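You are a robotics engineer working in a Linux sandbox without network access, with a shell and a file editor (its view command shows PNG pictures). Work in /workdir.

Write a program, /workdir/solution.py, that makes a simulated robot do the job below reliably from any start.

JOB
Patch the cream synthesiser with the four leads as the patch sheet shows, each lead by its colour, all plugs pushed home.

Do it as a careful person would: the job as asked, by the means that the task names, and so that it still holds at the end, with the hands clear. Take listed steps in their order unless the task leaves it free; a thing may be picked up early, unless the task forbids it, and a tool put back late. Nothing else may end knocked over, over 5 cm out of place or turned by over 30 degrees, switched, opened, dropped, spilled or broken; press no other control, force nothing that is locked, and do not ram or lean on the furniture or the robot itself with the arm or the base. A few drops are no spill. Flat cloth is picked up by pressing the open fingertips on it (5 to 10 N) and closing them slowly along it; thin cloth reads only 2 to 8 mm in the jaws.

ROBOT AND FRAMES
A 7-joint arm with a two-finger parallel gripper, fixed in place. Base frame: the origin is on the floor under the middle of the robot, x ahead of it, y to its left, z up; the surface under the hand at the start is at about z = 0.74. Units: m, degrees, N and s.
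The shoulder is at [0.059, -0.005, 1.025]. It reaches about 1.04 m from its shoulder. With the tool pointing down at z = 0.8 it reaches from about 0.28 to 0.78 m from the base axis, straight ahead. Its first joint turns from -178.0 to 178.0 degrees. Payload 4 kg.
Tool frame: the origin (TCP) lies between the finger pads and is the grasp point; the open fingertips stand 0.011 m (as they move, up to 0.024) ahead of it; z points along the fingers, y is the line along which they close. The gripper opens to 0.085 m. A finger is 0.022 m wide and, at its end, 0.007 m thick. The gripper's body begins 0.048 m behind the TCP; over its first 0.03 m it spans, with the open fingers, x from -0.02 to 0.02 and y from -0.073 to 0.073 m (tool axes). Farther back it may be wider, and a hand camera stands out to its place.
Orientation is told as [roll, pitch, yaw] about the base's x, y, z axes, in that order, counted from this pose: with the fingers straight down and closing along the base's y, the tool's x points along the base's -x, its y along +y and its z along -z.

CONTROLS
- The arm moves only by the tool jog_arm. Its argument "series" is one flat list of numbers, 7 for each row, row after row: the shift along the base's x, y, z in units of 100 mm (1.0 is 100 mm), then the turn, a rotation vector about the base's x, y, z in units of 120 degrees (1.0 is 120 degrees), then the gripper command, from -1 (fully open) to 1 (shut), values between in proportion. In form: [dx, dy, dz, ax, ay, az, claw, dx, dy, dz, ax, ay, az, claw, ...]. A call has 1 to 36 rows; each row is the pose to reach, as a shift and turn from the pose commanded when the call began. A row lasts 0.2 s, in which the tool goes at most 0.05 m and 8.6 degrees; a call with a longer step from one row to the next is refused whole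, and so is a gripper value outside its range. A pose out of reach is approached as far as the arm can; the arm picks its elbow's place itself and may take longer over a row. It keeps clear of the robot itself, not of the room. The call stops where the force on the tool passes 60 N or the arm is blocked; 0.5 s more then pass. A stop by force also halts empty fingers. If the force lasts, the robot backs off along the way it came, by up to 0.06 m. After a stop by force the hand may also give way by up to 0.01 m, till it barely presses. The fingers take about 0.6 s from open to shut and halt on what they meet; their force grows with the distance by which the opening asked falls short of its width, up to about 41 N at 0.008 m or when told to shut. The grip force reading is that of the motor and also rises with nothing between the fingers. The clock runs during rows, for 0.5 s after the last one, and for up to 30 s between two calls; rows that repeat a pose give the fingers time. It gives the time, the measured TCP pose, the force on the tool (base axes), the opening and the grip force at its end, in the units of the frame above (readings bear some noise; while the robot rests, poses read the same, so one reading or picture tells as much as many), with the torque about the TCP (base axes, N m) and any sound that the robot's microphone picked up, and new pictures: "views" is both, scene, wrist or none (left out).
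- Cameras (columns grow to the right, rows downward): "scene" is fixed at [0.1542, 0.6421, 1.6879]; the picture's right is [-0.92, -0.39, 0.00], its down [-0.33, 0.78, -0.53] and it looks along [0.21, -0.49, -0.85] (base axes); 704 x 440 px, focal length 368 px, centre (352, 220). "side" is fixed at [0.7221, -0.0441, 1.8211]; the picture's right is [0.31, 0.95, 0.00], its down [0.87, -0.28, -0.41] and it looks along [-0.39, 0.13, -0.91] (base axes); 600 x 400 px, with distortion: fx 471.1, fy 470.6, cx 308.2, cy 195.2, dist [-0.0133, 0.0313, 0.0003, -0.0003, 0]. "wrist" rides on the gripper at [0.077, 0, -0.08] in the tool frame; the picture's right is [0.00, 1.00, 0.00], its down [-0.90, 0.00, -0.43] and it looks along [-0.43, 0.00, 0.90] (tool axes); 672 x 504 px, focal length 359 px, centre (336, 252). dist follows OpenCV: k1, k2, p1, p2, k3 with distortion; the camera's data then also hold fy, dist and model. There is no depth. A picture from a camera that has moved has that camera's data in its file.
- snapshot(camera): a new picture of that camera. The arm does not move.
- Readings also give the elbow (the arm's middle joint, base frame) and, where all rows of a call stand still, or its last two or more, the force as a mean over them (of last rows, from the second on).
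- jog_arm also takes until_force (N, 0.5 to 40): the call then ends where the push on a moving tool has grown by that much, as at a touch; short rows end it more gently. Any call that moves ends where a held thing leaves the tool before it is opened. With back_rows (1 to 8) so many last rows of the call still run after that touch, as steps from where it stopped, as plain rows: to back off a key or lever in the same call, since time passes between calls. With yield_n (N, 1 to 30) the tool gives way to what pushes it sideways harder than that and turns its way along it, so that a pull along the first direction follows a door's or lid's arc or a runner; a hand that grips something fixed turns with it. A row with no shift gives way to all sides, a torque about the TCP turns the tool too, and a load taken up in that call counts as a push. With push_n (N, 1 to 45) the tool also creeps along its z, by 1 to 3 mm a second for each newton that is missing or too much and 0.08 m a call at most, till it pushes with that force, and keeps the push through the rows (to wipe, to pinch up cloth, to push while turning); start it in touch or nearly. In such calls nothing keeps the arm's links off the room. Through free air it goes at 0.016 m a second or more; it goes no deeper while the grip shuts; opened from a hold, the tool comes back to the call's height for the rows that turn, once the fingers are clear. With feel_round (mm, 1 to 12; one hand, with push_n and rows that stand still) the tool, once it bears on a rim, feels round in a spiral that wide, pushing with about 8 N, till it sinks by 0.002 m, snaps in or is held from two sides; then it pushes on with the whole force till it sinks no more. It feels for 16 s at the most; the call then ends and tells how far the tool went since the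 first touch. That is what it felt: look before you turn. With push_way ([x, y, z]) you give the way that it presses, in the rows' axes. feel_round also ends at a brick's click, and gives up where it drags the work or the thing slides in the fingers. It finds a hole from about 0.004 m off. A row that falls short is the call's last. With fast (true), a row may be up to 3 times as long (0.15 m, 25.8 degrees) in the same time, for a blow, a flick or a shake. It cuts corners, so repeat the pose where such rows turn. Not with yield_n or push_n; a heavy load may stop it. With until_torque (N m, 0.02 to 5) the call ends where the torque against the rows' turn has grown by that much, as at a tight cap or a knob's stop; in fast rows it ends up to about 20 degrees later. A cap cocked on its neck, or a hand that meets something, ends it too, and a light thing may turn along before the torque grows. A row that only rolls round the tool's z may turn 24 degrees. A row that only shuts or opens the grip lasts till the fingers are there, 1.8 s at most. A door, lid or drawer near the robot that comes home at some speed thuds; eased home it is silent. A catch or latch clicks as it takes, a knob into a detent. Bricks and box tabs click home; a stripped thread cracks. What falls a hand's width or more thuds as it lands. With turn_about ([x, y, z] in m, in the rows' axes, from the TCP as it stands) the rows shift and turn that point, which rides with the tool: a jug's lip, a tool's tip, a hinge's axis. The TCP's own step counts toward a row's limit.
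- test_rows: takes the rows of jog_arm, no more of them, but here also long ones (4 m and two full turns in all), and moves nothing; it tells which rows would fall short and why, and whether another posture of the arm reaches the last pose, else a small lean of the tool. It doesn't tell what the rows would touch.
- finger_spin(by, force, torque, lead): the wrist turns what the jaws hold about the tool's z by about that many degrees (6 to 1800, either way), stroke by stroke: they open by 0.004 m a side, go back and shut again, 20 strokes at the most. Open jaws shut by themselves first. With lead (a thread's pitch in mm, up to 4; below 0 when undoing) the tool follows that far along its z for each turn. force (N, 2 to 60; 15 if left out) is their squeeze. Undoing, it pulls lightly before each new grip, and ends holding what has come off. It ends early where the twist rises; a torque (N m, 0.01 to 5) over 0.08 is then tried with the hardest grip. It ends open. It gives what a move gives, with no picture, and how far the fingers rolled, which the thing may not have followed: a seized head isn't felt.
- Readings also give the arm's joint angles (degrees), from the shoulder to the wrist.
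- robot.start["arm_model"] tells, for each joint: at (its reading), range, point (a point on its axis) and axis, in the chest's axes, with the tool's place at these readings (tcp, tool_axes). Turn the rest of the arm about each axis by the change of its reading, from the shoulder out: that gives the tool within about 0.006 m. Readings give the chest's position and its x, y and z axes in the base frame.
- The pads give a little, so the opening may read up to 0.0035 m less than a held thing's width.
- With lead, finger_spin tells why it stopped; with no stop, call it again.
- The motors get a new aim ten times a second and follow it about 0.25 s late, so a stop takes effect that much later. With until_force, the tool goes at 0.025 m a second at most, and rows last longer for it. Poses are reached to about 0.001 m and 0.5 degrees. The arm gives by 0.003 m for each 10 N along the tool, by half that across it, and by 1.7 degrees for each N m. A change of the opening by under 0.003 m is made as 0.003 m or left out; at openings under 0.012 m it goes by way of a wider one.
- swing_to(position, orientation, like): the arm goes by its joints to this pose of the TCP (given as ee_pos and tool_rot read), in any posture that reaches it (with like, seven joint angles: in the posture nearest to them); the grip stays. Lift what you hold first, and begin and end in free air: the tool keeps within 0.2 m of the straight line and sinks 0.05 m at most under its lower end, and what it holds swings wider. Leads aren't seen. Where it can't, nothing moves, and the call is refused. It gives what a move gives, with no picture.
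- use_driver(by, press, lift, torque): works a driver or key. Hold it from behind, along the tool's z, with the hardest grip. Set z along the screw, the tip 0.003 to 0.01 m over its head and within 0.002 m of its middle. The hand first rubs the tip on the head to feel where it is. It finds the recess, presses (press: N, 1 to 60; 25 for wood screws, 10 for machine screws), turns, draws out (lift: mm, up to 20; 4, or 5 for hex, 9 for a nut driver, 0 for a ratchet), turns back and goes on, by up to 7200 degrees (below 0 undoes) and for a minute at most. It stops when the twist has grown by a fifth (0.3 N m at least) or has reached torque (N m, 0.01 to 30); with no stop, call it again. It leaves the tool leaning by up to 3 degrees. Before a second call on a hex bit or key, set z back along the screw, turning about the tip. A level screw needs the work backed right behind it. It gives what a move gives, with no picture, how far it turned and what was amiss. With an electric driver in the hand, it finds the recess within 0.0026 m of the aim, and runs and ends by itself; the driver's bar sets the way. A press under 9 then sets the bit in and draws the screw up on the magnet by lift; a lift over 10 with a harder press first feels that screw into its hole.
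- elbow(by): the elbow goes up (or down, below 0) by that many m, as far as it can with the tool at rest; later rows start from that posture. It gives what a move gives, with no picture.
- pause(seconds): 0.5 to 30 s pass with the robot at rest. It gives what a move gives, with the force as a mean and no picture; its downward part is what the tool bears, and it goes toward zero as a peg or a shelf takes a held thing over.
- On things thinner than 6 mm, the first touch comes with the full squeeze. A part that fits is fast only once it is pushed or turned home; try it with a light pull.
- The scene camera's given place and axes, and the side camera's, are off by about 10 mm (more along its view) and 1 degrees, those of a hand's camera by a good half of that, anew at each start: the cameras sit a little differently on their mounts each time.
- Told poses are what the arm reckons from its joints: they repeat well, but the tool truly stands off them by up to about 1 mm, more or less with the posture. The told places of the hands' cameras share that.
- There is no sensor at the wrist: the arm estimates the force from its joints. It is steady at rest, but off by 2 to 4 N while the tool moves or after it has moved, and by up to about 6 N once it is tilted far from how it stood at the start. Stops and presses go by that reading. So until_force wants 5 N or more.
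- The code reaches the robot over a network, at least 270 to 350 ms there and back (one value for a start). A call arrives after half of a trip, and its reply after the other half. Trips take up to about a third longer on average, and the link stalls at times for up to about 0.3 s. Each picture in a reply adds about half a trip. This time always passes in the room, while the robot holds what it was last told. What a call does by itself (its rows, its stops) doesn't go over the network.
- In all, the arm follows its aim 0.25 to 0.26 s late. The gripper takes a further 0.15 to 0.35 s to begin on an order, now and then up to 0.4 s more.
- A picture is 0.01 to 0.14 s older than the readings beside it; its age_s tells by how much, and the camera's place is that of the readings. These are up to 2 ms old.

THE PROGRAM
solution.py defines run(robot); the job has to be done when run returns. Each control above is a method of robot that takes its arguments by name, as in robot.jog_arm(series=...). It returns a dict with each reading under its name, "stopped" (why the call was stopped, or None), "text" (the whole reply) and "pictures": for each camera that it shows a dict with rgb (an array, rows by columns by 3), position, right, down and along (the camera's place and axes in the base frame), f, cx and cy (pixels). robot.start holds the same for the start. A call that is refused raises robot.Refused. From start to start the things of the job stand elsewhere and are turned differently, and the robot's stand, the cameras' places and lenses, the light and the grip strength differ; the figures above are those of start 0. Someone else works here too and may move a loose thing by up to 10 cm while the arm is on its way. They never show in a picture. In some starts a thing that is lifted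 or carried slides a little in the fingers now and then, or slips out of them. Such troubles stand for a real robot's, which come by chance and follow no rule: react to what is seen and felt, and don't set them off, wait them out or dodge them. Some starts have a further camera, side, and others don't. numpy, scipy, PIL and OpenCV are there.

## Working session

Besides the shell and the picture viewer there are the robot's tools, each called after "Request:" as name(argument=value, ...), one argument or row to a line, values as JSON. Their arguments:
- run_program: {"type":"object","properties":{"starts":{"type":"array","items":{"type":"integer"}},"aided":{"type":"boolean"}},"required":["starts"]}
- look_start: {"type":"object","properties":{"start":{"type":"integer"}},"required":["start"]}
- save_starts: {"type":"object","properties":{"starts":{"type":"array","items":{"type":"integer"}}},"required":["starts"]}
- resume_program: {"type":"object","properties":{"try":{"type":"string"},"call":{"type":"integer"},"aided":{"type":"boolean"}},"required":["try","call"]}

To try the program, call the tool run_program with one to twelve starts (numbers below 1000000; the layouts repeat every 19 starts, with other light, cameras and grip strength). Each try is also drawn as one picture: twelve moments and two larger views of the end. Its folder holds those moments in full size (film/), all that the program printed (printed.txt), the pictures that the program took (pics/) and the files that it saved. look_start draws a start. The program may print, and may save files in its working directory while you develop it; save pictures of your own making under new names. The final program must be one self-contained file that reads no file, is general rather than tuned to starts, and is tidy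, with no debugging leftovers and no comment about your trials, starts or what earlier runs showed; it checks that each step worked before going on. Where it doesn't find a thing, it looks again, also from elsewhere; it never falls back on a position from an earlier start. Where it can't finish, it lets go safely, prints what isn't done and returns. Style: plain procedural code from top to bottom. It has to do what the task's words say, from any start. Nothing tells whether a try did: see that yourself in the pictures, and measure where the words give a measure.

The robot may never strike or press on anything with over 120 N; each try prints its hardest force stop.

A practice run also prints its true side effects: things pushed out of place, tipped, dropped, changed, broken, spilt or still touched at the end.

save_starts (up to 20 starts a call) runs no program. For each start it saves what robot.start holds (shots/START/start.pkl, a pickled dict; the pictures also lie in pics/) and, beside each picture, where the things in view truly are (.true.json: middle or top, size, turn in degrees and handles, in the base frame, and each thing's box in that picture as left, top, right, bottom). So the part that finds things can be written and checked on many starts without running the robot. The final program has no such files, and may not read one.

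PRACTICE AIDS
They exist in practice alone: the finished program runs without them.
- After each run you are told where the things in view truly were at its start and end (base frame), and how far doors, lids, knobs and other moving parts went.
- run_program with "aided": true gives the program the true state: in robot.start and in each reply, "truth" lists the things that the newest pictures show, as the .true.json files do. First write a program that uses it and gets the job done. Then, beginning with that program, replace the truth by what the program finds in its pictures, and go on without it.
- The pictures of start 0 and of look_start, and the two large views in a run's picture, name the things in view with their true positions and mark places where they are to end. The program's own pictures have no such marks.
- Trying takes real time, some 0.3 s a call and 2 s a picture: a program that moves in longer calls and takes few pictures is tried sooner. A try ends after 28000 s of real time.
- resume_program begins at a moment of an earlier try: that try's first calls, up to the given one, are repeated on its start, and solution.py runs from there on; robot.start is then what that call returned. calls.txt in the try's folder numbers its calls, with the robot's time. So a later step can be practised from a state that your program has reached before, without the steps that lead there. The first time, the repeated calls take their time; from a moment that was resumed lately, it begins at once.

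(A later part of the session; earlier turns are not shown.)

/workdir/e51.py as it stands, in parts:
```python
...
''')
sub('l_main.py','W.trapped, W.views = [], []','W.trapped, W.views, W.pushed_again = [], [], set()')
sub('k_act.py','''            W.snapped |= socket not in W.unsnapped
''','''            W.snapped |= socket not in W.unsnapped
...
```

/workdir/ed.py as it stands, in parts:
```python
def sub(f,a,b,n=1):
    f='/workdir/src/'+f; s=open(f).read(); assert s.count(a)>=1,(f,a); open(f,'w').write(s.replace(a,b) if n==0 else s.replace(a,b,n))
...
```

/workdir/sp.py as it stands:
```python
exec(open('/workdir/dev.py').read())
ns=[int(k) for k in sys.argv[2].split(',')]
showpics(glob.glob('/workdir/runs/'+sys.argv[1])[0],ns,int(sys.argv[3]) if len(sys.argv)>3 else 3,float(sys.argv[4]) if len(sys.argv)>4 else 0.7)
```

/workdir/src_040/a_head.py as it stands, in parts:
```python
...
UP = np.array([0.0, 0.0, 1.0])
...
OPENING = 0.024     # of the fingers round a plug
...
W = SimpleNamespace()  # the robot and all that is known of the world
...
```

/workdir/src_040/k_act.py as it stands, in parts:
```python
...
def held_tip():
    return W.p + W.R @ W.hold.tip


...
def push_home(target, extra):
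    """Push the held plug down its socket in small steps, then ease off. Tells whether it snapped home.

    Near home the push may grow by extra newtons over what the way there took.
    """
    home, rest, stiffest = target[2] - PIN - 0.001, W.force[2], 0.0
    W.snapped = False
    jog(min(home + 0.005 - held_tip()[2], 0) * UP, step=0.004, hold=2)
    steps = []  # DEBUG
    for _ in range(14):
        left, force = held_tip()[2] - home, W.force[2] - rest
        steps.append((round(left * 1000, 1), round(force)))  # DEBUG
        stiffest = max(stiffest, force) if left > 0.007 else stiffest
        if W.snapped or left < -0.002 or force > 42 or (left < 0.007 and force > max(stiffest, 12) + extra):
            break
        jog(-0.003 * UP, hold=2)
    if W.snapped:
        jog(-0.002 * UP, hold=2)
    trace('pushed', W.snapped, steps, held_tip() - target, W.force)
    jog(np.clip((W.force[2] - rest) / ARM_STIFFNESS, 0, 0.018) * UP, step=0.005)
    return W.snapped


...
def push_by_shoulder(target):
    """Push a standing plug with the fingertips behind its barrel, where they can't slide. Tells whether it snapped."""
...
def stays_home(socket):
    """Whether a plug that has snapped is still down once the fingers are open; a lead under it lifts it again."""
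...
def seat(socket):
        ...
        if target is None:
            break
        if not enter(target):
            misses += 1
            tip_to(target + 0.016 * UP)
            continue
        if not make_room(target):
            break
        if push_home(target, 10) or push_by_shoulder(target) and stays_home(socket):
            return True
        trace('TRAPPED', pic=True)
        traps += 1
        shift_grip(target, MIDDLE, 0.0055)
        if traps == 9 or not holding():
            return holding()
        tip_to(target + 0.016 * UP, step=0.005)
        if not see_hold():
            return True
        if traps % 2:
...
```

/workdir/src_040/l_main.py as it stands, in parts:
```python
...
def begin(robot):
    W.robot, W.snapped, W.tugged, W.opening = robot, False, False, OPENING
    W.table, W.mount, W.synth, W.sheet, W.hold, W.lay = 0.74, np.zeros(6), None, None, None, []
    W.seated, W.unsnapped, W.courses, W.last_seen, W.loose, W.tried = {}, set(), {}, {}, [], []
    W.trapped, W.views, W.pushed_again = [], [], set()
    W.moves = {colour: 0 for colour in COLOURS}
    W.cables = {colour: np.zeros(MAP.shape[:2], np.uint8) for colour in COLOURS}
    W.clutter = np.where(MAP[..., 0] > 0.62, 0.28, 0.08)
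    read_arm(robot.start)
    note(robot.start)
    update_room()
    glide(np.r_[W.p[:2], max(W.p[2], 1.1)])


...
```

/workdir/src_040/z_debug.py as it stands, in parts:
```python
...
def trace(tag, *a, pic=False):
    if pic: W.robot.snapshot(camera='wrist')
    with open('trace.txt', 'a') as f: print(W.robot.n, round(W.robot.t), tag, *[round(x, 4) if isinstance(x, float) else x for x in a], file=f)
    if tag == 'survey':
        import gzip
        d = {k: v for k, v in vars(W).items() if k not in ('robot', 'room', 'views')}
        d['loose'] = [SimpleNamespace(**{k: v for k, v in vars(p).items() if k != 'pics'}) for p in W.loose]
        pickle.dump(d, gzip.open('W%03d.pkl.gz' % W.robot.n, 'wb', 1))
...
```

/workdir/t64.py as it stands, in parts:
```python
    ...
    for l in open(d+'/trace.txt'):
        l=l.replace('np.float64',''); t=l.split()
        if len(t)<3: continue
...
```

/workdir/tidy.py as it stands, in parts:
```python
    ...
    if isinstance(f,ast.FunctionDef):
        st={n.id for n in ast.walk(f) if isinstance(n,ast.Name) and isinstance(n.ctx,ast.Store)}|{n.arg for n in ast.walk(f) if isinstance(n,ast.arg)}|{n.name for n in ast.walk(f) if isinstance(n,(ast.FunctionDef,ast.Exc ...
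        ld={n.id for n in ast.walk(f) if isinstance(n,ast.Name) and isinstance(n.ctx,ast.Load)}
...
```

```bash
cd /workdir; grep -B4 -A2 "SNAG" runs/040_start94/trace.txt runs/040_start91/trace.txt runs/037_start75/trace.txt -h | sed 's/np.float64//g' | cut -c1-170; python3 sp.py 040_start94 348,359,364,369,375,380 3 0.62
```

```text
346 768 aim [-0.0008 -0.0004  0.0151] 0.2066
348 773 entered [-0.0003  0.0007 -0.0101] [-4.4  1.9  5. ]
352 780 TEXT None : snap
353 781 pushed True [((12.0), 14), ((6.1), 9), ((3.1), 9), ((1.4), 11)] [-0.      0.0011 -0.0297] [-4.1  3.7 19.1]
359 793 SNAG [ 0.0005 -0.001   0.0881]
364 804 SNAG [0.0191 0.0647 0.0617]
369 819 SNAG [-0.0162 -0.0576  0.0803]
375 834 SNAG [0.0259 0.0876 0.0327]
380 848 SNAG [-0.0665  0.0164  0.0457]
390 880 wires 3 {'blue': 0.076, 'yellow': 0.203, 'red': 0.189}
395 892 survey green [(array([ 0.3712, -0.3516,  0.7474]), array([-1.  , -0.04, -0.02]), (0.79)), (array([ 0.3694, -0.3115,  0.7476]), array([-1.  , -0.03, -0.03]), (0.75
--
349 770 entered [ 0.0001  0.0003 -0.0106] [ 0.6 -1.   2.9]
353 774 REGRIP 0.0136 [ 0.2 -1.8 -1.2]
358 782 TEXT None : snap
359 784 pushed True [((9.3), 8), ((6.7), 9), ((3.8), 10), ((1.1), 10), ((-2.0), 10)] [ 0.0003 -0.0006 -0.033 ] [-2.3 -0.9 12.5]
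365 793 SNAG [-0.001   0.0003  0.0596]
371 805 SNAG [ 0.0357 -0.033   0.0147]
376 818 SNAG [-0.042   0.0425  0.0762]
382 830 SNAG [ 0.0333 -0.0293  0.0255]
391 855 wires 3 {'blue': 0.07, 'red': 0.082, 'yellow': 0.121}
396 868 survey green [(array([ 0.4019, -0.3112,  0.7474]), array([-1.  ,  0.06, -0.01]), (0.8)), (array([ 0.3994, -0.3512,  0.7476]), array([-1.  ,  0.07, -0.  ]), (0.8))
--
254 552 aim [ 0.0007 -0.0007  0.016 ] 0.2196
256 557 entered [-0.0002  0.0003 -0.0116] [-1.1 -2.7  5.8]
260 563 TEXT None : snap
261 565 pushed True [((8.4), 7), ((5.3), 7), ((2.9), 7), ((1.2), 10)] [-0.0003 -0.0006 -0.0297] [-4.5 -2.9 20.2]
267 576 SNAG [ 0.0003 -0.0016  0.0874]
272 587 SNAG [0.0187 0.063  0.0583]
277 601 SNAG [-0.0156 -0.0583  0.0827]
283 616 SNAG [0.0241 0.0825 0.0353]
288 629 SNAG [-0.0663  0.016   0.0458]
298 660 wires 3 {'blue': 0.11, 'red': 0.206}
302 670 survey yellow [(array([ 0.3758, -0.2467,  0.7477]), array([-1.  , -0.04, -0.06]), (0.75)), (array([ 0.3737, -0.2811,  0.7476]), array([-1.  ,  0.02, -0.04]), (0.7
```

View /workdir/v/a.png

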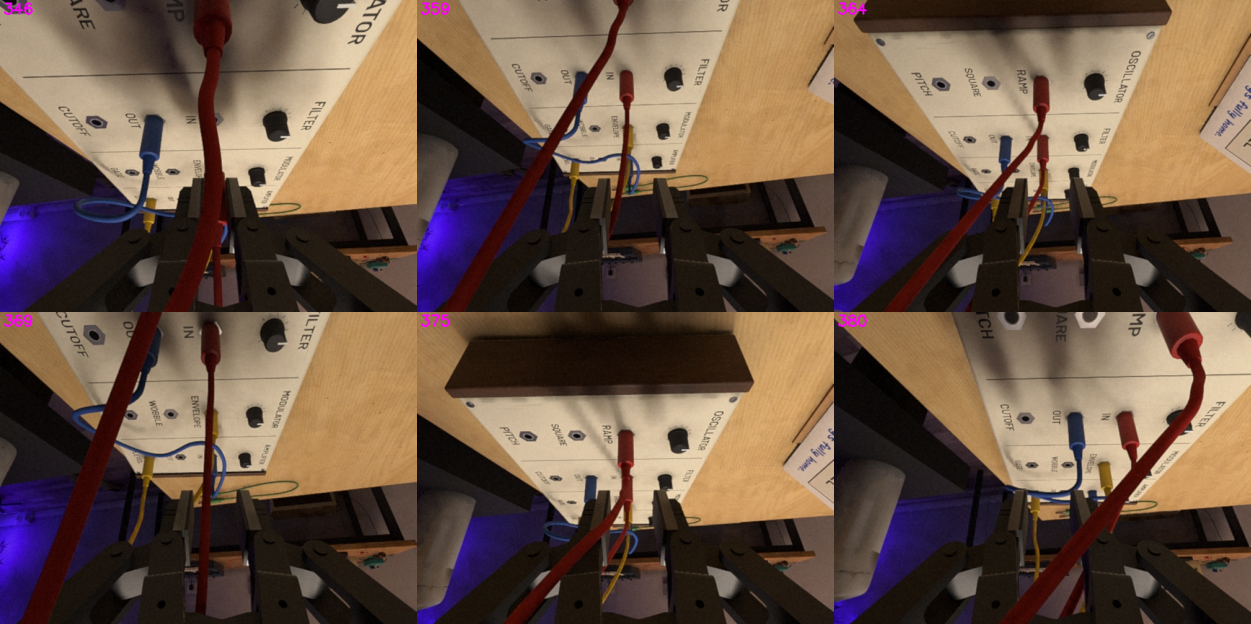

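```bash
cd /workdir; for d in runs/0[123]* runs/04*; do [ -f $d/trace.txt ] && awk -v d=$d '$3=="SNAG"{if(!n)s=$1; n++; next} {if(n) print d, s, n, prev; n=0; prev=$3}' $d/trace.txt; done | column -c 200; grep -n "def rise" -A3 src_018/f_move.py src_029/f_move.py src_033/f_move.py | grep -v '"""' | head; grep -h "for dodge" src_0*/f_move.py
```

```text
src_018/f_move.py:94:def rise(top):
src_018/f_move.py-96-    start, behind = W.p, unit(-W.R[:, 2] * [1, 1, 0] + 1e-3 * W.R[:, 0] * [1, 1, 0])
src_018/f_move.py-97-    aside = np.cross(UP, behind)
--
src_029/f_move.py:94:def rise(top):
src_029/f_move.py-96-    start, behind = W.p, unit(-W.R[:, 2] * [1, 1, 0] + 1e-3 * W.R[:, 0] * [1, 1, 0])
src_029/f_move.py-97-    aside = np.cross(UP, behind)
--
src_033/f_move.py:94:def rise(top):
src_033/f_move.py-96-    start, behind = W.p, unit(-W.R[:, 2] * [1, 1, 0] + 1e-3 * W.R[:, 0] * [1, 1, 0])
    for dodge in (0 * UP, 0.07 * behind, -0.06 * behind, 0.13 * behind, 0.07 * aside, -0.07 * aside):
    for dodge in (0 * UP, 0.07 * behind, -0.06 * behind, 0.13 * behind, 0.07 * aside, -0.07 * aside):
    for dodge in (0 * UP, 0.07 * behind, -0.06 * behind, 0.13 * behind, 0.07 * aside, -0.07 * aside):
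    for dodge in (0 * UP, 0.07 * behind, -0.06 * behind, 0.13 * behind, 0.07 * aside, -0.07 * aside):
    for dodge in (0 * UP, 0.07 * behind, -0.06 * behind, 0.13 * behind, 0.07 * aside, -0.07 * aside):
    for dodge in (0 * UP, 0.07 * behind, -0.06 * behind, 0.13 * behind, 0.07 * aside, -0.07 * aside):
    for dodge in (0 * UP, 0.07 * behind, -0.06 * behind, 0.13 * behind, 0.07 * aside, -0.07 * aside):bash: column: command not found
```

```bash
cd /workdir; for d in runs/0[123]* runs/04*; do [ -f $d/trace.txt ] && awk -v d=${d#runs/} '$3=="SNAG"{if(!n)s=$1; n++; next} {if(n) printf "%s@%s:%d(%s) ", d, s, n, prev; n=0; prev=$3}' $d/trace.txt; done; echo; sed -n 1,113p src/e_room.py
```

```text
029_start48@461:1(gripped) 029_start53@595:1(gripped) 029_start57@650:5(gripped) 033_start59@131:1(pushed) 033_start65@511:5(gripped) 037_start75@267:5(pushed) 037_start84@469:1(GIVEUP) 037_start85@575:1(gripped) 040_start91@365:4(pushed) 040_start94@359:5(pushed) 


# ---------------------------------------------------------------- room for the hand

MAP_STEP = 0.002
MAP = level_grid(np.array([0.55, 0.1, 0.0]), 0.45, 0.7, MAP_STEP)


def cell(points):
    index = np.rint((points[..., :2] - MAP[0, 0, :2]) / MAP_STEP).astype(int)
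    return np.clip(index[..., 0], 0, MAP.shape[0] - 1), np.clip(index[..., 1], 0, MAP.shape[1] - 1)


def widen(image, radius):
    n = 2 * int(round(radius / MAP_STEP)) + 1
    return cv2.dilate(image, cv2.getStructuringElement(cv2.MORPH_ELLIPSE, (n, n)))


def raise_bar(heights, a, b, radius, top):
    layer = np.zeros(heights.shape, np.float32)
    ends = [tuple(int(k) for k in cell(np.asarray(end))[::-1]) for end in (a, b)]
    cv2.line(layer, *ends, float(top), int(round(2 * radius / MAP_STEP)))
    np.maximum(heights, layer, out=heights)


def update_room(loose=(), carried=None):
    """Height maps of what the hand must not hit, also widened for palm and arm, and of what it is to pass over."""
    heights = (W.table + W.clutter).astype(np.float32)
    wires, ceiling = np.zeros_like(heights), np.zeros_like(heights)
    if W.sheet is not None:
        right, back = ((MAP - W.sheet[:3]) @ heading(W.sheet[3] + k) for k in (0, np.pi / 2))
        under = (abs(right) < 0.22) & (back > -0.105) & (back < 0.115)
        heights[under] = W.table + np.clip((back[under] + 0.085) / np.tan(SHEET_LEAN), 0.025, 0.275)
    if W.synth is not None:
        u, v = synth_uv(MAP)
        heights[off_synth(MAP) < 0.001] = W.synth[2]
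        heights[(abs(abs(u) - 0.18) < 0.007) & (abs(v) < SYNTH_HALF[1] + 0.003)] = W.synth[2] + 0.003
        for knob in KNOBS:
            raise_bar(heights, synth_point(*knob), synth_point(*knob), 0.014, W.synth[2] + 0.026)
        for socket, colour in W.seated.items():
            raise_bar(heights, socket_point(socket), socket_point(socket), 0.009, W.synth[2] + 0.048)
            if colour != carried and colour in W.courses:
                points = synth_point(*W.courses[colour])
                np.maximum.at(wires, cell(points), points[:, 2] + 0.004)
            elif colour != carried:
                raise_bar(wires, socket_point(socket), socket_point(socket), 0.15, W.synth[2] + 0.2)
        ceiling[off_synth(MAP) < 0.1] = W.synth[2] + 0.08
    fixed = heights.copy()
    for plug in loose:
        for first, last, radius in ((0.003, PIN, PIN_RADIUS), (PIN + 0.006, BARREL_END, BARREL_RADIUS)):
            a, b = plug.tip - first * plug.axis, plug.tip - last * plug.axis
            raise_bar(heights, a, b, radius, max(a[2], b[2]) + radius)
    wires = widen(wires, 0.016)
    W.room = SimpleNamespace(fixed=fixed, fingers=heights, palm=widen(heights, 0.008) + 0.005, wires=wires,
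                             arm=ndimage.maximum_filter(heights, 55) + 0.055, ceiling=np.maximum(wires, ceiling))


def box_points(x, y, z, step):
    axes = [np.linspace(a, b, int(np.ceil((b - a) / step)) + 1) for a, b in (x, y, z)]
    points = np.stack(np.meshgrid(*axes, indexing="ij"), -1)
    shell = np.ones(points.shape[:3], bool)
    shell[1:-1, 1:-1, 1:-1] = False
    return points[shell]


def finger_points(gap):
    """Points on the fingers in the tool's frame, for the narrow openings that are used here."""
    points = []
    for z in np.r_[0.024:-0.03:-0.005]:
        thick = np.interp(-z, [-0.024, 0.0, 0.027], [0.007, 0.011, 0.019])
        points += [(x, side * (gap / 2 + y), z) for x in np.linspace(-0.011, 0.011, 5) for side in (-1, 1)
                   for y in (0, thick / 2, thick)]
    return np.array(points)


def palm_points():
    """Points on the finger links, the gripper's body, the camera and the wrist in the tool's frame."""
    rings = [(r * np.cos(a), r * np.sin(a), z) for z, r in [(-0.085, 0.038)] + [(z, 0.047) for z in np.r_[-0.1:-0.32:-0.02]]
             for a in np.r_[0:2 * np.pi:0.3]]
    return np.concatenate([
        rings,
        box_points((-0.016, 0.016), (-0.034, 0.034), (-0.043, -0.031), 0.012),
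        box_points((-0.02, 0.02), (-0.05, 0.05), (-0.06, -0.045), 0.014),
        box_points((-0.02, 0.02), (-0.066, 0.066), (-0.09, -0.064), 0.014),
        box_points((-0.052, -0.027), (-0.03, 0.03), (-0.124, -0.088), 0.014),
        box_points((0.03, 0.092), (-0.016, 0.016), (-0.11, -0.083), 0.014),
        box_points((0.09, 0.101), (-0.016, 0.016), (-0.12, -0.1), 0.014),
        box_points((0.04, 0.083), (-0.046, 0.046), (-0.172, -0.141), 0.015)])


PALM = palm_points()
HAND = np.r_[PALM, finger_points(OPENING)[::4]]


def height_over(heights, points, p, R):
    placed = points @ R.transpose(0, 2, 1) + p[:, None]
    return (placed[..., 2] - heights[cell(placed)]).min(1)


def hand_room(p, R, gap):
    """For rows of tool poses: the least height of the hand over what lies under it."""
    return np.minimum(height_over(W.room.fingers, finger_points(gap), p, R), height_over(W.room.palm, PALM, p, R))


def sinking(heights, p, R, points=HAND):
    """For rows of tool poses: how far the hand is below the heights."""
    return np.maximum(0, -height_over(heights, points, p, R))


def arm_room(q):
    points = forward(q)[2]
    links = points[:, 3, None] + np.linspace(0, 1, 6)[:, None] * (points[:, 5] - points[:, 3])[:, None]
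    return (links[..., 2] - W.room.arm[cell(links)]).min(1)
```

```bash
cd /workdir; cat > e53.py <<'EOF'
from ed import *
sub('f_move.py','(0 * UP, 0.07 * behind, -0.06 * behind, 0.13 * behind, 0.07 * aside, -0.07 * aside)','(0 * UP, 0.07 * behind, -0.07 * aside, 0.07 * aside, -0.06 * behind, 0.13 * behind)')
sub('k_act.py','''    trace('pushed', W.snapped, steps''','''    W.slid = held_tip()[2] < home - 0.002
    trace('pushed', W.snapped, steps''')
sub('k_act.py','''    Near home the push may grow by extra newtons over what the way there took.
''','''    Near home the push may grow by extra newtons over what the way there took. W.slid tells whether the fingers slid.
''')
sub('k_act.py','''        if push_home(target, 10) or push_by_shoulder(target) and stays_home(socket):
            return True
''','''        if push_home(target, 10):
            if W.slid:  # the plug may have stopped just short
                push_by_shoulder(target)
                W.snapped = True
            return True
        if push_by_shoulder(target) and stays_home(socket):
            return True
''')
sub('l_main.py','W.robot, W.snapped, W.tugged, W.opening = robot, False, False, OPENING','W.robot, W.opening = robot, OPENING\n    W.snapped, W.slid, W.tugged = False, False, False')
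EOF
python3 e53.py; sed -i "s/|{n.name for n in ast.walk(f) if isinstance(n,(ast.FunctionDef,ast.ExceptHandler)) and n is not f}/|{n.name for n in ast.walk(f) if isinstance(n,(ast.FunctionDef,ast.ExceptHandler)) and n is not f and n.name}/" tidy.py; python3 tidy.py; sh build.sh; rm -rf src_041; cp -r src src_041; python3 -c "
for l in (8,15,17,5,16,18): print(l,[n for n in range(99,200) if n%19==l])"
```

```text
2053 lines; longest 124
2139 solution.py
8 [103, 122, 141, 160, 179, 198]
15 [110, 129, 148, 167, 186]
17 [112, 131, 150, 169, 188]
5 [100, 119, 138, 157, 176, 195]
16 [111, 130, 149, 168, 187]
18 [113, 132, 151, 170, 189]
```

Request:
run_program(
  starts=[103,122,141,110,129,112,131,100,119,111,130,113],
)

```text
start 103: the program ran to its end; ended at 1066 s after 485 calls; force stops 0; side effects: none; picture: runs/041_start103/film.png
truly, at the start (base frame, m): red patch lead middle [0.619, 0.661, 0.744]; red patch plug middle [0.518, 0.574, 0.747], turned 128.0 degrees; red patch plug middle [0.496, 0.608, 0.747], turned -63.0 degrees; blue patch lead middle [0.629, -0.078, 0.744]; blue patch plug middle [0.499, -0.046, 0.747], turned -121.0 degrees; blue patch plug middle [0.515, -0.009, 0.747], turned -120.0 degrees; yellow patch lead middle [0.539, -0.11, 0.745]; yellow patch plug middle [0.406, -0.118, 0.747], turned 87.0 degrees; yellow patch plug middle [0.409, -0.078, 0.747], turned 88.0 degrees; green patch lead middle [0.628, -0.176, 0.744]; green patch plug middle [0.498, -0.205, 0.747], turned 103.0 degrees; green patch plug middle [0.495, -0.166, 0.747], turned 99.0 degrees; patch synthesiser amplifier knob middle [0.587, 0.1, 0.807], turned to 135.0 degrees (shut 0.0, open 270.0); patch synthesiser modulator knob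 middle [0.591, 0.185, 0.807], turned to 135.0 degrees (shut 0.0, open 270.0)
truly, at the end (base frame, m): red patch lead middle [0.535, 0.341, 0.827]; red patch plug middle [0.55, 0.272, 0.805], turned 127.0 degrees; red patch plug middle [0.555, 0.357, 0.805], turned -66.0 degrees; blue patch lead middle [0.512, 0.185, 0.88]; blue patch plug middle [0.506, 0.275, 0.805], turned -87.0 degrees; blue patch plug middle [0.541, 0.103, 0.805], turned -88.0 degrees; yellow patch lead middle [0.516, 0.156, 0.868]; yellow patch plug middle [0.453, 0.107, 0.805], turned 131.0 degrees; yellow patch plug middle [0.546, 0.188, 0.805], turned -2.0 degrees; green patch lead middle [0.468, 0.21, 0.829]; green patch plug middle [0.502, 0.19, 0.805], turned 85.0 degrees; green patch plug middle [0.462, 0.277, 0.805], turned 81.0 degrees
truly, parts that move: patch synthesiser amplifier knob turns from 0 (shut) to 270 (open) degrees: 135 at the start, 135 to 135 on the way, 135 at the end; patch synthesiser modulator knob turns from 0 (shut) to 270 (open) degrees: 135 at the start, 135 to 135 on the way, 135 at the end; patch synthesiser filter knob turns from 0 (shut) to 270 (open) degrees: 135 at the start, 135 to 135 on the way, 135 at the end; patch synthesiser oscillator knob turns from 0 (shut) to 270 (open) degrees: 135 at the start, 135 to 135 on the way, 135 at the end
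All four leads are patched.

start 122: the program ran to its end; ended at 1377 s after 602 calls; force stops 0; side effects: none; picture: runs/041_start122/film.png
truly, at the start (base frame, m): red patch lead middle [0.619, 0.661, 0.744]; red patch plug middle [0.518, 0.574, 0.747], turned 128.0 degrees; red patch plug middle [0.496, 0.608, 0.747], turned -63.0 degrees; blue patch lead middle [0.629, -0.078, 0.744]; blue patch plug middle [0.499, -0.046, 0.747], turned -121.0 degrees; blue patch plug middle [0.515, -0.009, 0.747], turned -120.0 degrees; yellow patch lead middle [0.539, -0.11, 0.745]; yellow patch plug middle [0.406, -0.118, 0.747], turned 87.0 degrees; yellow patch plug middle [0.409, -0.078, 0.747], turned 88.0 degrees; green patch lead middle [0.628, -0.176, 0.744]; green patch plug middle [0.498, -0.205, 0.747], turned 103.0 degrees; green patch plug middle [0.495, -0.166, 0.747], turned 99.0 degrees; patch synthesiser amplifier knob middle [0.587, 0.1, 0.807], turned to 135.0 degrees (shut 0.0, open 270.0); patch synthesiser modulator knob middle [0.591, 0.185, 0.807], turned to 135.0 degrees (shut 0.0, open 270.0)
truly, at the end (base frame, m): red patch lead middle [0.535, 0.34, 0.827]; red patch plug middle [0.55, 0.272, 0.805], turned 122.0 degrees; red patch plug middle [0.555, 0.357, 0.805], turned -66.0 degrees; blue patch lead middle [0.55, 0.171, 0.827]; blue patch plug middle [0.506, 0.275, 0.806], turned 136.0 degrees; blue patch plug middle [0.541, 0.103, 0.806], turned -50.0 degrees; yellow patch lead middle [0.519, 0.122, 0.832]; yellow patch plug middle [0.453, 0.108, 0.805], turned 112.0 degrees; yellow patch plug middle [0.546, 0.188, 0.806], turned -6.0 degrees; green patch lead middle [0.503, 0.25, 0.843]; green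 patch plug middle [0.462, 0.277, 0.806], turned -96.0 degrees; green patch plug middle [0.502, 0.19, 0.805], turned 75.0 degrees
truly, parts that move: patch synthesiser amplifier knob turns from 0 (shut) to 270 (open) degrees: 135 at the start, 135 to 135 on the way, 135 at the end; patch synthesiser modulator knob turns from 0 (shut) to 270 (open) degrees: 135 at the start, 135 to 135 on the way, 135 at the end; patch synthesiser filter knob turns from 0 (shut) to 270 (open) degrees: 135 at the start, 135 to 135 on the way, 135 at the end; patch synthesiser oscillator knob turns from 0 (shut) to 270 (open) degrees: 135 at the start, 135 to 135 on the way, 135 at the end
All four leads are patched.

start 141: the program ran to its end; ended at 1056 s after 462 calls; force stops 0; side effects: none; picture: runs/041_start141/film.png
truly, at the start (base frame, m): red patch lead middle [0.619, 0.661, 0.744]; red patch plug middle [0.518, 0.574, 0.747], turned 128.0 degrees; red patch plug middle [0.497, 0.608, 0.747], turned -64.0 degrees; blue patch lead middle [0.629, -0.078, 0.744]; blue patch plug middle [0.499, -0.046, 0.747], turned -121.0 degrees; blue patch plug middle [0.515, -0.009, 0.747], turned -120.0 degrees; yellow patch lead middle [0.539, -0.11, 0.745]; yellow patch plug middle [0.406, -0.118, 0.747], turned 87.0 degrees; yellow patch plug middle [0.409, -0.078, 0.747], turned 88.0 degrees; green patch lead middle [0.628, -0.176, 0.744]; green patch plug middle [0.498, -0.206, 0.747], turned 103.0 degrees; green patch plug middle [0.495, -0.166, 0.747], turned 99.0 degrees; patch synthesiser amplifier knob middle [0.587, 0.1, 0.807], turned to 135.0 degrees (shut 0.0, open 270.0); patch synthesiser modulator knob middle [0.592, 0.185, 0.807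], turned to 135.0 degrees (shut 0.0, open 270.0); patch synthesiser middle [0.53, 0.231, 0.77], turned -93.0 degrees; patch synthesiser filter knob middle [0.596, 0.27, 0.807], turned to 135.0 degrees (shut 0.0, open 270.0)
truly, at the end (base frame, m): red patch lead middle [0.536, 0.34, 0.827]; red patch plug middle [0.55, 0.272, 0.805], turned 122.0 degrees; red patch plug middle [0.555, 0.357, 0.805], turned -64.0 degrees; blue patch lead middle [0.493, 0.183, 0.856]; blue patch plug middle [0.506, 0.274, 0.805], turned -100.0 degrees; blue patch plug middle [0.541, 0.103, 0.805], turned -89.0 degrees; yellow patch lead middle [0.503, 0.14, 0.855]; yellow patch plug middle [0.546, 0.187, 0.805], turned 111.0 degrees; yellow patch plug middle [0.453, 0.107, 0.805], turned 107.0 degrees; green patch lead middle [0.469, 0.207, 0.83]; green patch plug middle [0.502, 0.19, 0.805], turned 84.0 degrees; green patch plug middle [0.462, 0.277, 0.805], turned 92.0 degrees
truly, parts that move: patch synthesiser amplifier knob turns from 0 (shut) to 270 (open) degrees: 135 at the start, 135 to 135 on the way, 135 at the end; patch synthesiser modulator knob turns from 0 (shut) to 270 (open) degrees: 135 at the start, 135 to 135 on the way, 135 at the end; patch synthesiser filter knob turns from 0 (shut) to 270 (open) degrees: 135 at the start, 135 to 135 on the way, 135 at the end; patch synthesiser oscillator knob turns from 0 (shut) to 270 (open) degrees: 135 at the start, 135 to 135 on the way, 135 at the end
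All four leads are patched.

start 110: the program ran to its end; ended at 1172 s after 499 calls; force stops 0; side effects: none; picture: runs/041_start110/film.png
truly, at the start (base frame, m): red patch lead middle [0.574, 0.421, 0.744]; red patch plug middle [0.444, 0.395, 0.747], turned 99.0 degrees; red patch plug middle [0.442, 0.435, 0.747], turned -93.0 degrees; blue patch lead middle [0.565, -0.211, 0.744]; blue patch plug middle [0.432, -0.194, 0.747], turned -110.0 degrees; blue patch plug middle [0.444, -0.156, 0.747], turned -122.0 degrees; yellow patch lead middle [0.546, -0.263, 0.745]; yellow patch plug middle [0.414, -0.28, 0.747], turned 99.0 degrees; yellow patch plug middle [0.414, -0.24, 0.747], turned -156.0 degrees; green patch lead middle [0.523, -0.339, 0.744]; green patch plug middle [0.39, -0.35, 0.747], turned 93.0 degrees; green patch plug middle [0.393, -0.31, 0.747], turned -100.0 degrees
truly, at the end (base frame, m): red patch lead middle [0.552, 0.204, 0.828]; red patch plug middle [0.551, 0.13, 0.805], turned 111.0 degrees; red patch plug middle [0.57, 0.212, 0.805], turned -57.0 degrees; blue patch lead middle [0.541, 0.046, 0.844]; blue patch plug middle [0.508, 0.14, 0.805], turned -8.0 degrees; blue patch plug middle [0.511, -0.035, 0.805], turned 99.0 degrees; yellow patch lead middle [0.518, 0.008, 0.848]; yellow patch plug middle [0.426, -0.016, 0.805], turned 101.0 degrees; yellow patch plug middle [0.531, 0.047, 0.805], turned -19.0 degrees; green patch lead middle [0.48, 0.155, 0.837]; green patch plug middle [0.465, 0.15, 0.805], turned -133.0 degrees; green patch plug middle [0.488, 0.057, 0.805], turned 76.0 degrees
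truly, parts that move: patch synthesiser amplifier knob turns from 0 (shut) to 270 (open) degrees: 135 at the start, 135 to 135 on the way, 135 at the end; patch synthesiser filter knob turns from 0 (shut) to 270 (open) degrees: 135 at the start, 135 to 135 on the way, 135 at the end; patch synthesiser modulator knob turns from 0 (shut) to 270 (open) degrees: 135 at the start, 135 to 135 on the way, 135 at the end; patch synthesiser oscillator knob turns from 0 (shut) to 270 (open) degrees: 135 at the start, 135 to 135 on the way, 135 at the end
All four leads are patched.

start 129: the program ran to its end; ended at 1342 s after 631 calls; force stops 0; side effects: none; picture: runs/041_start129/film.png
truly, at the start (base frame, m): red patch lead middle [0.574, 0.421, 0.744]; red patch plug middle [0.444, 0.395, 0.747], turned 99.0 degrees; red patch plug middle [0.442, 0.435, 0.747], turned -93.0 degrees; blue patch lead middle [0.565, -0.211, 0.744]; blue patch plug middle [0.432, -0.194, 0.747], turned -110.0 degrees; blue patch plug middle [0.444, -0.156, 0.747], turned -122.0 degrees; yellow patch lead middle [0.546, -0.263, 0.745]; yellow patch plug middle [0.414, -0.28, 0.747], turned 99.0 degrees; yellow patch plug middle [0.414, -0.24, 0.747], turned -156.0 degrees; green patch lead middle [0.523, -0.339, 0.744]; green patch plug middle [0.39, -0.35, 0.747], turned 93.0 degrees; green patch plug middle [0.393, -0.31, 0.747], turned -100.0 degrees; patch synthesiser amplifier knob middle [0.556, -0.046, 0.807], turned to 135.0 degrees (shut 0.0, open 270.0); patch synthesiser modulator knob middle [0.576, 0.036, 0.807], turned to 135.0 degrees (shut 0.0, open 270.0); patch synthesiser filter knob middle [0.595, 0.119, 0.807], turned to 135.0 degrees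 (shut 0.0, open 270.0); patch synthesiser middle [0.523, 0.092, 0.77], turned -103.0 degrees
truly, at the end (base frame, m): red patch lead middle [0.549, 0.2, 0.828]; red patch plug middle [0.55, 0.129, 0.805], turned 111.0 degrees; red patch plug middle [0.57, 0.212, 0.805], turned -69.0 degrees; blue patch lead middle [0.519, 0.07, 0.829]; blue patch plug middle [0.507, 0.14, 0.805], turned 93.0 degrees; blue patch plug middle [0.509, -0.036, 0.805], turned 86.0 degrees; yellow patch lead middle [0.498, 0.016, 0.841]; yellow patch plug middle [0.424, -0.015, 0.805], turned 85.0 degrees; yellow patch plug middle [0.53, 0.047, 0.805], turned -35.0 degrees; green patch lead middle [0.416, 0.122, 0.839]; green patch plug middle [0.464, 0.15, 0.805], turned -109.0 degrees; green patch plug middle [0.487, 0.057, 0.805], turned 82.0 degrees
truly, parts that move: patch synthesiser amplifier knob turns from 0 (shut) to 270 (open) degrees: 135 at the start, 135 to 135 on the way, 135 at the end; patch synthesiser modulator knob turns from 0 (shut) to 270 (open) degrees: 135 at the start, 135 to 135 on the way, 135 at the end; patch synthesiser filter knob turns from 0 (shut) to 270 (open) degrees: 135 at the start, 135 to 135 on the way, 135 at the end; patch synthesiser oscillator knob turns from 0 (shut) to 270 (open) degrees: 135 at the start, 135 to 135 on the way, 135 at the end
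All four leads are patched.

start 112: the program ran to its end; ended at 1819 s after 820 calls; force stops 0; side effects: none; picture: runs/041_start112/film.png
truly, at the start (base frame, m): red patch lead middle [0.476, 0.434, 0.744]; red patch plug middle [0.351, 0.479, 0.747], turned 67.0 degrees; red patch plug middle [0.37, 0.515, 0.747], turned -124.0 degrees; blue patch lead middle [0.43, -0.153, 0.746]; blue patch plug middle [0.296, -0.155, 0.747], turned 82.0 degrees; blue patch plug middle [0.304, -0.115, 0.747], turned -138.0 degrees; yellow patch lead middle [0.522, -0.206, 0.745]; yellow patch plug middle [0.39, -0.229, 0.747], turned -98.0 degrees; yellow patch plug middle [0.39, -0.189, 0.747], turned 94.0 degrees; green patch lead middle [0.464, -0.267, 0.744]; green patch plug middle [0.339, -0.309, 0.747], turned -153.0 degrees; green patch plug middle [0.33, -0.27, 0.747], turned 107.0 degrees; patch synthesiser amplifier knob middle [0.489, -0.012, 0.807], turned to 135.0 degrees (shut 0.0, open 270.0)
truly, at the end (base frame, m): red patch lead middle [0.494, 0.148, 0.838]; red patch plug middle [0.459, 0.162, 0.805], turned 52.0 degrees; red patch plug middle [0.467, 0.246, 0.806], turned -67.0 degrees; blue patch lead middle [0.45, 0.089, 0.841]; blue patch plug middle [0.443, -0.008, 0.805], turned 101.0 degrees; blue patch plug middle [0.415, 0.166, 0.805], turned 154.0 degrees; yellow patch lead middle [0.414, -0.002, 0.83]; yellow patch plug middle [0.355, 0.001, 0.805], turned -66.0 degrees; yellow patch plug middle [0.451, 0.077, 0.806], turned 152.0 degrees; green patch lead middle [0.439, 0.123, 0.846]; green patch plug middle [0.372, 0.17, 0.805], turned 95.0 degrees; green patch plug middle [0.407, 0.081, 0.805],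 turned 106.0 degrees
truly, parts that move: patch synthesiser amplifier knob turns from 0 (shut) to 270 (open) degrees: 135 at the start, 135 to 135 on the way, 135 at the end; patch synthesiser modulator knob turns from 0 (shut) to 270 (open) degrees: 135 at the start, 134.9 to 135 on the way, 134.9 at the end; patch synthesiser filter knob turns from 0 (shut) to 270 (open) degrees: 135 at the start, 135 to 135 on the way, 135 at the end; patch synthesiser oscillator knob turns from 0 (shut) to 270 (open) degrees: 135 at the start, 135 to 135 on the way, 135 at the end
All four leads are patched.

start 131: the program ran to its end; ended at 1495 s after 659 calls; force stops 0; side effects: none; picture: runs/041_start131/film.png
truly, at the start (base frame, m): red patch lead middle [0.476, 0.434, 0.744]; red patch plug middle [0.351, 0.479, 0.747], turned 67.0 degrees; red patch plug middle [0.37, 0.515, 0.747], turned -124.0 degrees; blue patch lead middle [0.43, -0.153, 0.746]; blue patch plug middle [0.296, -0.155, 0.747], turned 82.0 degrees; blue patch plug middle [0.304, -0.115, 0.747], turned -138.0 degrees; yellow patch lead middle [0.522, -0.206, 0.745]; yellow patch plug middle [0.39, -0.229, 0.747], turned -98.0 degrees; yellow patch plug middle [0.39, -0.189, 0.747], turned 94.0 degrees; green patch lead middle [0.464, -0.267, 0.744]; green patch plug middle [0.339, -0.309, 0.747], turned -153.0 degrees; green patch plug middle [0.33, -0.27, 0.747], turned 107.0 degrees; patch synthesiser modulator knob middle [0.497, 0.072, 0.807], turned to 135.0 degrees (shut 0.0, open 270.0); patch synthesiser filter knob middle [0.506, 0.157, 0.807], turned to 135.0 degrees (shut 0.0, open 270.0); patch synthesiser amplifier knob middle [0.489, -0.012, 0.807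], turned to 135.0 degrees (shut 0.0, open 270.0); patch synthesiser middle [0.438, 0.121, 0.77], turned -96.0 degrees
truly, at the end (base frame, m): red patch lead middle [0.433, 0.162, 0.836]; red patch plug middle [0.46, 0.162, 0.806], turned -58.0 degrees; red patch plug middle [0.469, 0.246, 0.805], turned -65.0 degrees; blue patch lead middle [0.425, 0.078, 0.827]; blue patch plug middle [0.443, -0.007, 0.806], turned 113.0 degrees; blue patch plug middle [0.416, 0.166, 0.805], turned 58.0 degrees; yellow patch lead middle [0.462, 0.049, 0.839]; yellow patch plug middle [0.355, 0.002, 0.805], turned 110.0 degrees; yellow patch plug middle [0.451, 0.077, 0.805], turned -127.0 degrees; green patch lead middle [0.405, 0.075, 0.842]; green patch plug middle [0.408, 0.081, 0.805], turned 96.0 degrees; green patch plug middle [0.373, 0.171, 0.805], turned 117.0 degrees
truly, parts that move: patch synthesiser modulator knob turns from 0 (shut) to 270 (open) degrees: 135 at the start, 135 to 135 on the way, 135 at the end; patch synthesiser filter knob turns from 0 (shut) to 270 (open) degrees: 135 at the start, 135 to 135 on the way, 135 at the end; patch synthesiser amplifier knob turns from 0 (shut) to 270 (open) degrees: 135 at the start, 135 to 135 on the way, 135 at the end; patch synthesiser oscillator knob turns from 0 (shut) to 270 (open) degrees: 135 at the start, 135 to 135 on the way, 135 at the end
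All four leads are patched.

start 100: the program ran to its end; ended at 1312 s after 583 calls; force stops 0; side effects: none; picture: runs/041_start100/film.png
truly, at the start (base frame, m): red patch lead middle [0.435, 0.594, 0.744]; red patch plug middle [0.318, 0.53, 0.747], turned 116.0 degrees; red patch plug middle [0.304, 0.568, 0.747], turned -75.0 degrees; blue patch lead middle [0.547, -0.069, 0.743]; blue patch plug middle [0.414, -0.067, 0.747], turned -121.0 degrees; blue patch plug middle [0.421, -0.028, 0.747], turned -120.0 degrees; yellow patch lead middle [0.428, -0.028, 0.745]; yellow patch plug middle [0.293, -0.033, 0.747], turned 81.0 degrees; yellow patch plug middle [0.3, 0.007, 0.747], turned 81.0 degrees; green patch lead middle [0.473, -0.127, 0.746]; green patch plug middle [0.362, -0.201, 0.747], turned -72.0 degrees; green patch plug middle [0.344, -0.165, 0.747], turned -65.0 degrees; patch synthesiser oscillator knob middle [0.504, 0.365, 0.807], turned to 135.0 degrees (shut 0.0, open 270.0); patch synthesiser filter knob middle [0.496, 0.28, 0.807], turned to 135.0 degrees (shut 0.0, open 270.0); patch synthesiser middle [0.428, 0.244, 0.77], turned -96.0 degrees; patch synthesiser modulator knob middle [0.487, 0.195, 0.807], turned to 135.0 degrees (shut 0.0, open 270.0)
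truly, at the end (base frame, m): red patch lead middle [0.411, 0.29, 0.84]; red patch plug middle [0.45, 0.284, 0.805], turned -77.0 degrees; red patch plug middle [0.458, 0.369, 0.805], turned -64.0 degrees; blue patch lead middle [0.385, 0.213, 0.85]; blue patch plug middle [0.433, 0.115, 0.805], turned 109.0 degrees; blue patch plug middle [0.406, 0.289, 0.805], turned 88.0 degrees; yellow patch lead middle [0.372, 0.215, 0.852]; yellow patch plug middle [0.346, 0.124, 0.805], turned 146.0 degrees; yellow patch plug middle [0.441, 0.2, 0.805], turned -6.0 degrees; green patch lead middle [0.41, 0.221, 0.844]; green patch plug middle [0.398, 0.204, 0.805], turned 99.0 degrees; green patch plug middle [0.362, 0.293, 0.805], turned 75.0 degrees
truly, parts that move: patch synthesiser oscillator knob turns from 0 (shut) to 270 (open) degrees: 135 at the start, 135 to 135 on the way, 135 at the end; patch synthesiser filter knob turns from 0 (shut) to 270 (open) degrees: 135 at the start, 135 to 135 on the way, 135 at the end; patch synthesiser modulator knob turns from 0 (shut) to 270 (open) degrees: 135 at the start, 135 to 135 on the way, 135 at the end; patch synthesiser amplifier knob turns from 0 (shut) to 270 (open) degrees: 135 at the start, 135 to 135 on the way, 135 at the end
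All four leads are patched.

start 119: the program ran to its end; ended at 6812 s after 3269 calls; force stops 1, the hardest at 60 N; side effects: none; picture: runs/041_start119/film.png
truly, at the start (base frame, m): red patch lead middle [0.434, 0.594, 0.744]; red patch plug middle [0.318, 0.53, 0.747], turned 116.0 degrees; red patch plug middle [0.304, 0.568, 0.747], turned -75.0 degrees; blue patch lead middle [0.548, -0.069, 0.743]; blue patch plug middle [0.414, -0.067, 0.747], turned -121.0 degrees; blue patch plug middle [0.421, -0.028, 0.747], turned -120.0 degrees; yellow patch lead middle [0.428, -0.028, 0.745]; yellow patch plug middle [0.293, -0.033, 0.747], turned 81.0 degrees; yellow patch plug middle [0.3, 0.007, 0.747], turned 81.0 degrees; green patch lead middle [0.473, -0.127, 0.746]; green patch plug middle [0.363, -0.201, 0.747], turned -72.0 degrees; green patch plug middle [0.344, -0.165, 0.747], turned -65.0 degrees; patch synthesiser filter knob middle [0.495, 0.28, 0.807], turned to 135.0 degrees (shut 0.0, open 270.0); patch synthesiser modulator knob middle [0.487, 0.196, 0.807], turned to 135.0 degrees (shut 0.0, open 270.0); patch synthesiser oscillator knob middle [0.504, 0.365, 0.807], turned to 135.0 degrees (shut 0.0, open 270.0); patch synthesiser amplifier knob middle [0.479, 0.111, 0.807], turned to 135.0 degrees (shut 0.0, open 270.0)
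truly, at the end (base frame, m): red patch lead middle [0.421, 0.368, 0.832]; red patch plug middle [0.442, 0.287, 0.805], turned 140.0 degrees; red patch plug middle [0.448, 0.372, 0.805], turned -49.0 degrees; blue patch lead middle [0.417, 0.214, 0.84]; blue patch plug middle [0.43, 0.118, 0.806], turned 119.0 degrees; blue patch plug middle [0.393, 0.283, 0.825], turned -166.0 degrees; yellow patch lead middle [0.384, 0.209, 0.857]; yellow patch plug middle [0.342, 0.124, 0.805], turned 154.0 degrees; yellow patch plug middle [0.436, 0.203, 0.806], turned -2.0 degrees; green patch lead middle [0.392, 0.225, 0.835]; green patch plug middle [0.392, 0.206, 0.805], turned 100.0 degrees; green patch plug middle [0.354, 0.294, 0.805], turned 57.0 degrees
truly, parts that move: patch synthesiser filter knob turns from 0 (shut) to 270 (open) degrees: 135 at the start, 135 to 135 on the way, 135 at the end; patch synthesiser modulator knob turns from 0 (shut) to 270 (open) degrees: 135 at the start, 135 to 135 on the way, 135 at the end; patch synthesiser oscillator knob turns from 0 (shut) to 270 (open) degrees: 135 at the start, 135 to 135 on the way, 135 at the end; patch synthesiser amplifier knob turns from 0 (shut) to 270 (open) degrees: 135 at the start, 135 to 135 on the way, 135 at the end
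Not done: a blue plug isn't in its socket

start 111: the program ran to its end; ended at 1365 s after 640 calls; force stops 0; side effects: none; picture: runs/041_start111/film.png
truly, at the start (base frame, m): red patch lead middle [0.507, 0.55, 0.744]; red patch plug middle [0.392, 0.482, 0.747], turned 118.0 degrees; red patch plug middle [0.377, 0.519, 0.747], turned -73.0 degrees; blue patch lead middle [0.482, -0.095, 0.744]; blue patch plug middle [0.349, -0.11, 0.747], turned 120.0 degrees; blue patch plug middle [0.351, -0.07, 0.747], turned -99.0 degrees; yellow patch lead middle [0.496, -0.156, 0.747]; yellow patch plug middle [0.364, -0.18, 0.747], turned 92.0 degrees; yellow patch plug middle [0.364, -0.14, 0.747], turned 106.0 degrees; green patch lead middle [0.563, -0.208, 0.744]; green patch plug middle [0.439, -0.256, 0.747], turned 117.0 degrees; green patch plug middle [0.429, -0.217, 0.747], turned 108.0 degrees; patch synthesiser amplifier knob middle [0.523, 0.026, 0.807], turned to 135.0 degrees (shut 0.0, open 270.0); patch synthesiser modulator knob middle [0.548, 0.107, 0.807], turned to 135.0 degrees (shut 0.0, open 270.0)
truly, at the end (base frame, m): red patch lead middle [0.517, 0.272, 0.832]; red patch plug middle [0.528, 0.201, 0.805], turned -91.0 degrees; red patch plug middle [0.553, 0.283, 0.805], turned -75.0 degrees; blue patch lead middle [0.462, 0.138, 0.843]; blue patch plug middle [0.486, 0.214, 0.805], turned -150.0 degrees; blue patch plug middle [0.479, 0.039, 0.805], turned 105.0 degrees; yellow patch lead middle [0.46, 0.063, 0.839]; yellow patch plug middle [0.395, 0.064, 0.805], turned 104.0 degrees; yellow patch plug middle [0.503, 0.12, 0.805], turned 12.0 degrees; green patch lead middle [0.419, 0.208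, 0.834]; green patch plug middle [0.444, 0.227, 0.805], turned -21.0 degrees; green patch plug middle [0.461, 0.133, 0.805], turned 76.0 degrees
truly, parts that move: patch synthesiser amplifier knob turns from 0 (shut) to 270 (open) degrees: 135 at the start, 135 to 135 on the way, 135 at the end; patch synthesiser modulator knob turns from 0 (shut) to 270 (open) degrees: 135 at the start, 135 to 135 on the way, 135 at the end; patch synthesiser filter knob turns from 0 (shut) to 270 (open) degrees: 135 at the start, 135 to 135 on the way, 135 at the end; patch synthesiser oscillator knob turns from 0 (shut) to 270 (open) degrees: 135 at the start, 135 to 135 on the way, 135 at the end
All four leads are patched.

start 130: the program ran to its end; ended at 1103 s after 504 calls; force stops 0; side effects: none; picture: runs/041_start130/film.png
truly, at the start (base frame, m): red patch lead middle [0.507, 0.55, 0.744]; red patch plug middle [0.392, 0.482, 0.747], turned 118.0 degrees; red patch plug middle [0.377, 0.519, 0.747], turned -73.0 degrees; blue patch lead middle [0.482, -0.095, 0.744]; blue patch plug middle [0.349, -0.11, 0.747], turned 120.0 degrees; blue patch plug middle [0.351, -0.07, 0.747], turned -99.0 degrees; yellow patch lead middle [0.496, -0.156, 0.747]; yellow patch plug middle [0.364, -0.18, 0.747], turned 92.0 degrees; yellow patch plug middle [0.364, -0.14, 0.747], turned 106.0 degrees; green patch lead middle [0.563, -0.208, 0.744]; green patch plug middle [0.439, -0.256, 0.747], turned 117.0 degrees; green patch plug middle [0.429, -0.217, 0.747], turned 108.0 degrees; patch synthesiser amplifier knob middle [0.523, 0.026, 0.807], turned to 135.0 degrees (shut 0.0, open 270.0)
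truly, at the end (base frame, m): red patch lead middle [0.532, 0.255, 0.826]; red patch plug middle [0.529, 0.202, 0.805], turned 45.0 degrees; red patch plug middle [0.554, 0.283, 0.805], turned -67.0 degrees; blue patch lead middle [0.46, 0.139, 0.852]; blue patch plug middle [0.487, 0.215, 0.805], turned -160.0 degrees; blue patch plug middle [0.479, 0.039, 0.805], turned 97.0 degrees; yellow patch lead middle [0.441, 0.132, 0.924]; yellow patch plug middle [0.504, 0.12, 0.805], turned 150.0 degrees; yellow patch plug middle [0.395, 0.065, 0.805], turned 99.0 degrees; green patch lead middle [0.454, 0.202, 0.933]; green patch plug middle [0.445, 0.227, 0.805], turned -97.0 degrees; green patch plug middle [0.462, 0.133, 0.805], turned 92.0 degrees
truly, parts that move: patch synthesiser amplifier knob turns from 0 (shut) to 270 (open) degrees: 135 at the start, 135 to 135 on the way, 135 at the end; patch synthesiser modulator knob turns from 0 (shut) to 270 (open) degrees: 135 at the start, 135 to 135 on the way, 135 at the end; patch synthesiser filter knob turns from 0 (shut) to 270 (open) degrees: 135 at the start, 135 to 135 on the way, 135 at the end; patch synthesiser oscillator knob turns from 0 (shut) to 270 (open) degrees: 135 at the start, 135 to 135 on the way, 135 at the end
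All four leads are patched.

start 113: the program ran to its end; ended at 1160 s after 543 calls; force stops 0; side effects: none; picture: runs/041_start113/film.png
truly, at the start (base frame, m): red patch lead middle [0.468, 0.409, 0.744]; red patch plug middle [0.337, 0.389, 0.747], turned 96.0 degrees; red patch plug middle [0.337, 0.429, 0.747], turned -95.0 degrees; blue patch lead middle [0.496, -0.188, 0.744]; blue patch plug middle [0.364, -0.212, 0.747], turned 102.0 degrees; blue patch plug middle [0.364, -0.172, 0.747], turned -97.0 degrees; yellow patch lead middle [0.497, -0.259, 0.744]; yellow patch plug middle [0.364, -0.28, 0.747], turned 110.0 degrees; yellow patch plug middle [0.364, -0.24, 0.747], turned -116.0 degrees; green patch lead middle [0.494, -0.329, 0.744]; green patch plug middle [0.362, -0.351, 0.747], turned 101.0 degrees; green patch plug middle [0.36, -0.311, 0.747], turned -100.0 degrees; patch synthesiser amplifier knob middle [0.483, -0.078, 0.807], turned to 135.0 degrees (shut 0.0, open 270.0); patch synthesiser modulator knob middle [0.504, 0.005, 0.807], turned to 135.0 degrees (shut 0.0, open 270.0); patch synthesiser filter knob middle [0.525, 0.087, 0.807], turned to 135.0 degrees (shut 0.0, open 270.0); patch synthesiser middle [0.453, 0.062, 0.77], turned -105.0 degrees
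truly, at the end (base frame, m): red patch lead middle [0.453, 0.085, 0.835]; red patch plug middle [0.502, 0.181, 0.805], turned -91.0 degrees; red patch plug middle [0.481, 0.099, 0.805], turned -174.0 degrees; blue patch lead middle [0.387, 0.055, 0.842]; blue patch plug middle [0.439, 0.109, 0.805], turned -175.0 degrees; blue patch plug middle [0.438, -0.066, 0.805], turned 69.0 degrees; yellow patch lead middle [0.376, 0.048, 0.839]; yellow patch plug middle [0.46, 0.016, 0.805], turned 171.0 degrees; yellow patch plug middle [0.353, -0.044, 0.805], turned 105.0 degrees; green patch lead middle [0.375, 0.099, 0.837]; green patch plug middle [0.396, 0.121, 0.805], turned -137.0 degrees; green patch plug middle [0.417, 0.027, 0.805], turned -133.0 degrees
truly, parts that move: patch synthesiser amplifier knob turns from 0 (shut) to 270 (open) degrees: 135 at the start, 135 to 135 on the way, 135 at the end; patch synthesiser modulator knob turns from 0 (shut) to 270 (open) degrees: 135 at the start, 135 to 135 on the way, 135 at the end; patch synthesiser filter knob turns from 0 (shut) to 270 (open) degrees: 135 at the start, 135 to 135 on the way, 135 at the end; patch synthesiser oscillator knob turns from 0 (shut) to 270 (open) degrees: 135 at the start, 135 to 135 on the way, 135 at the end
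All four leads are patched.
```

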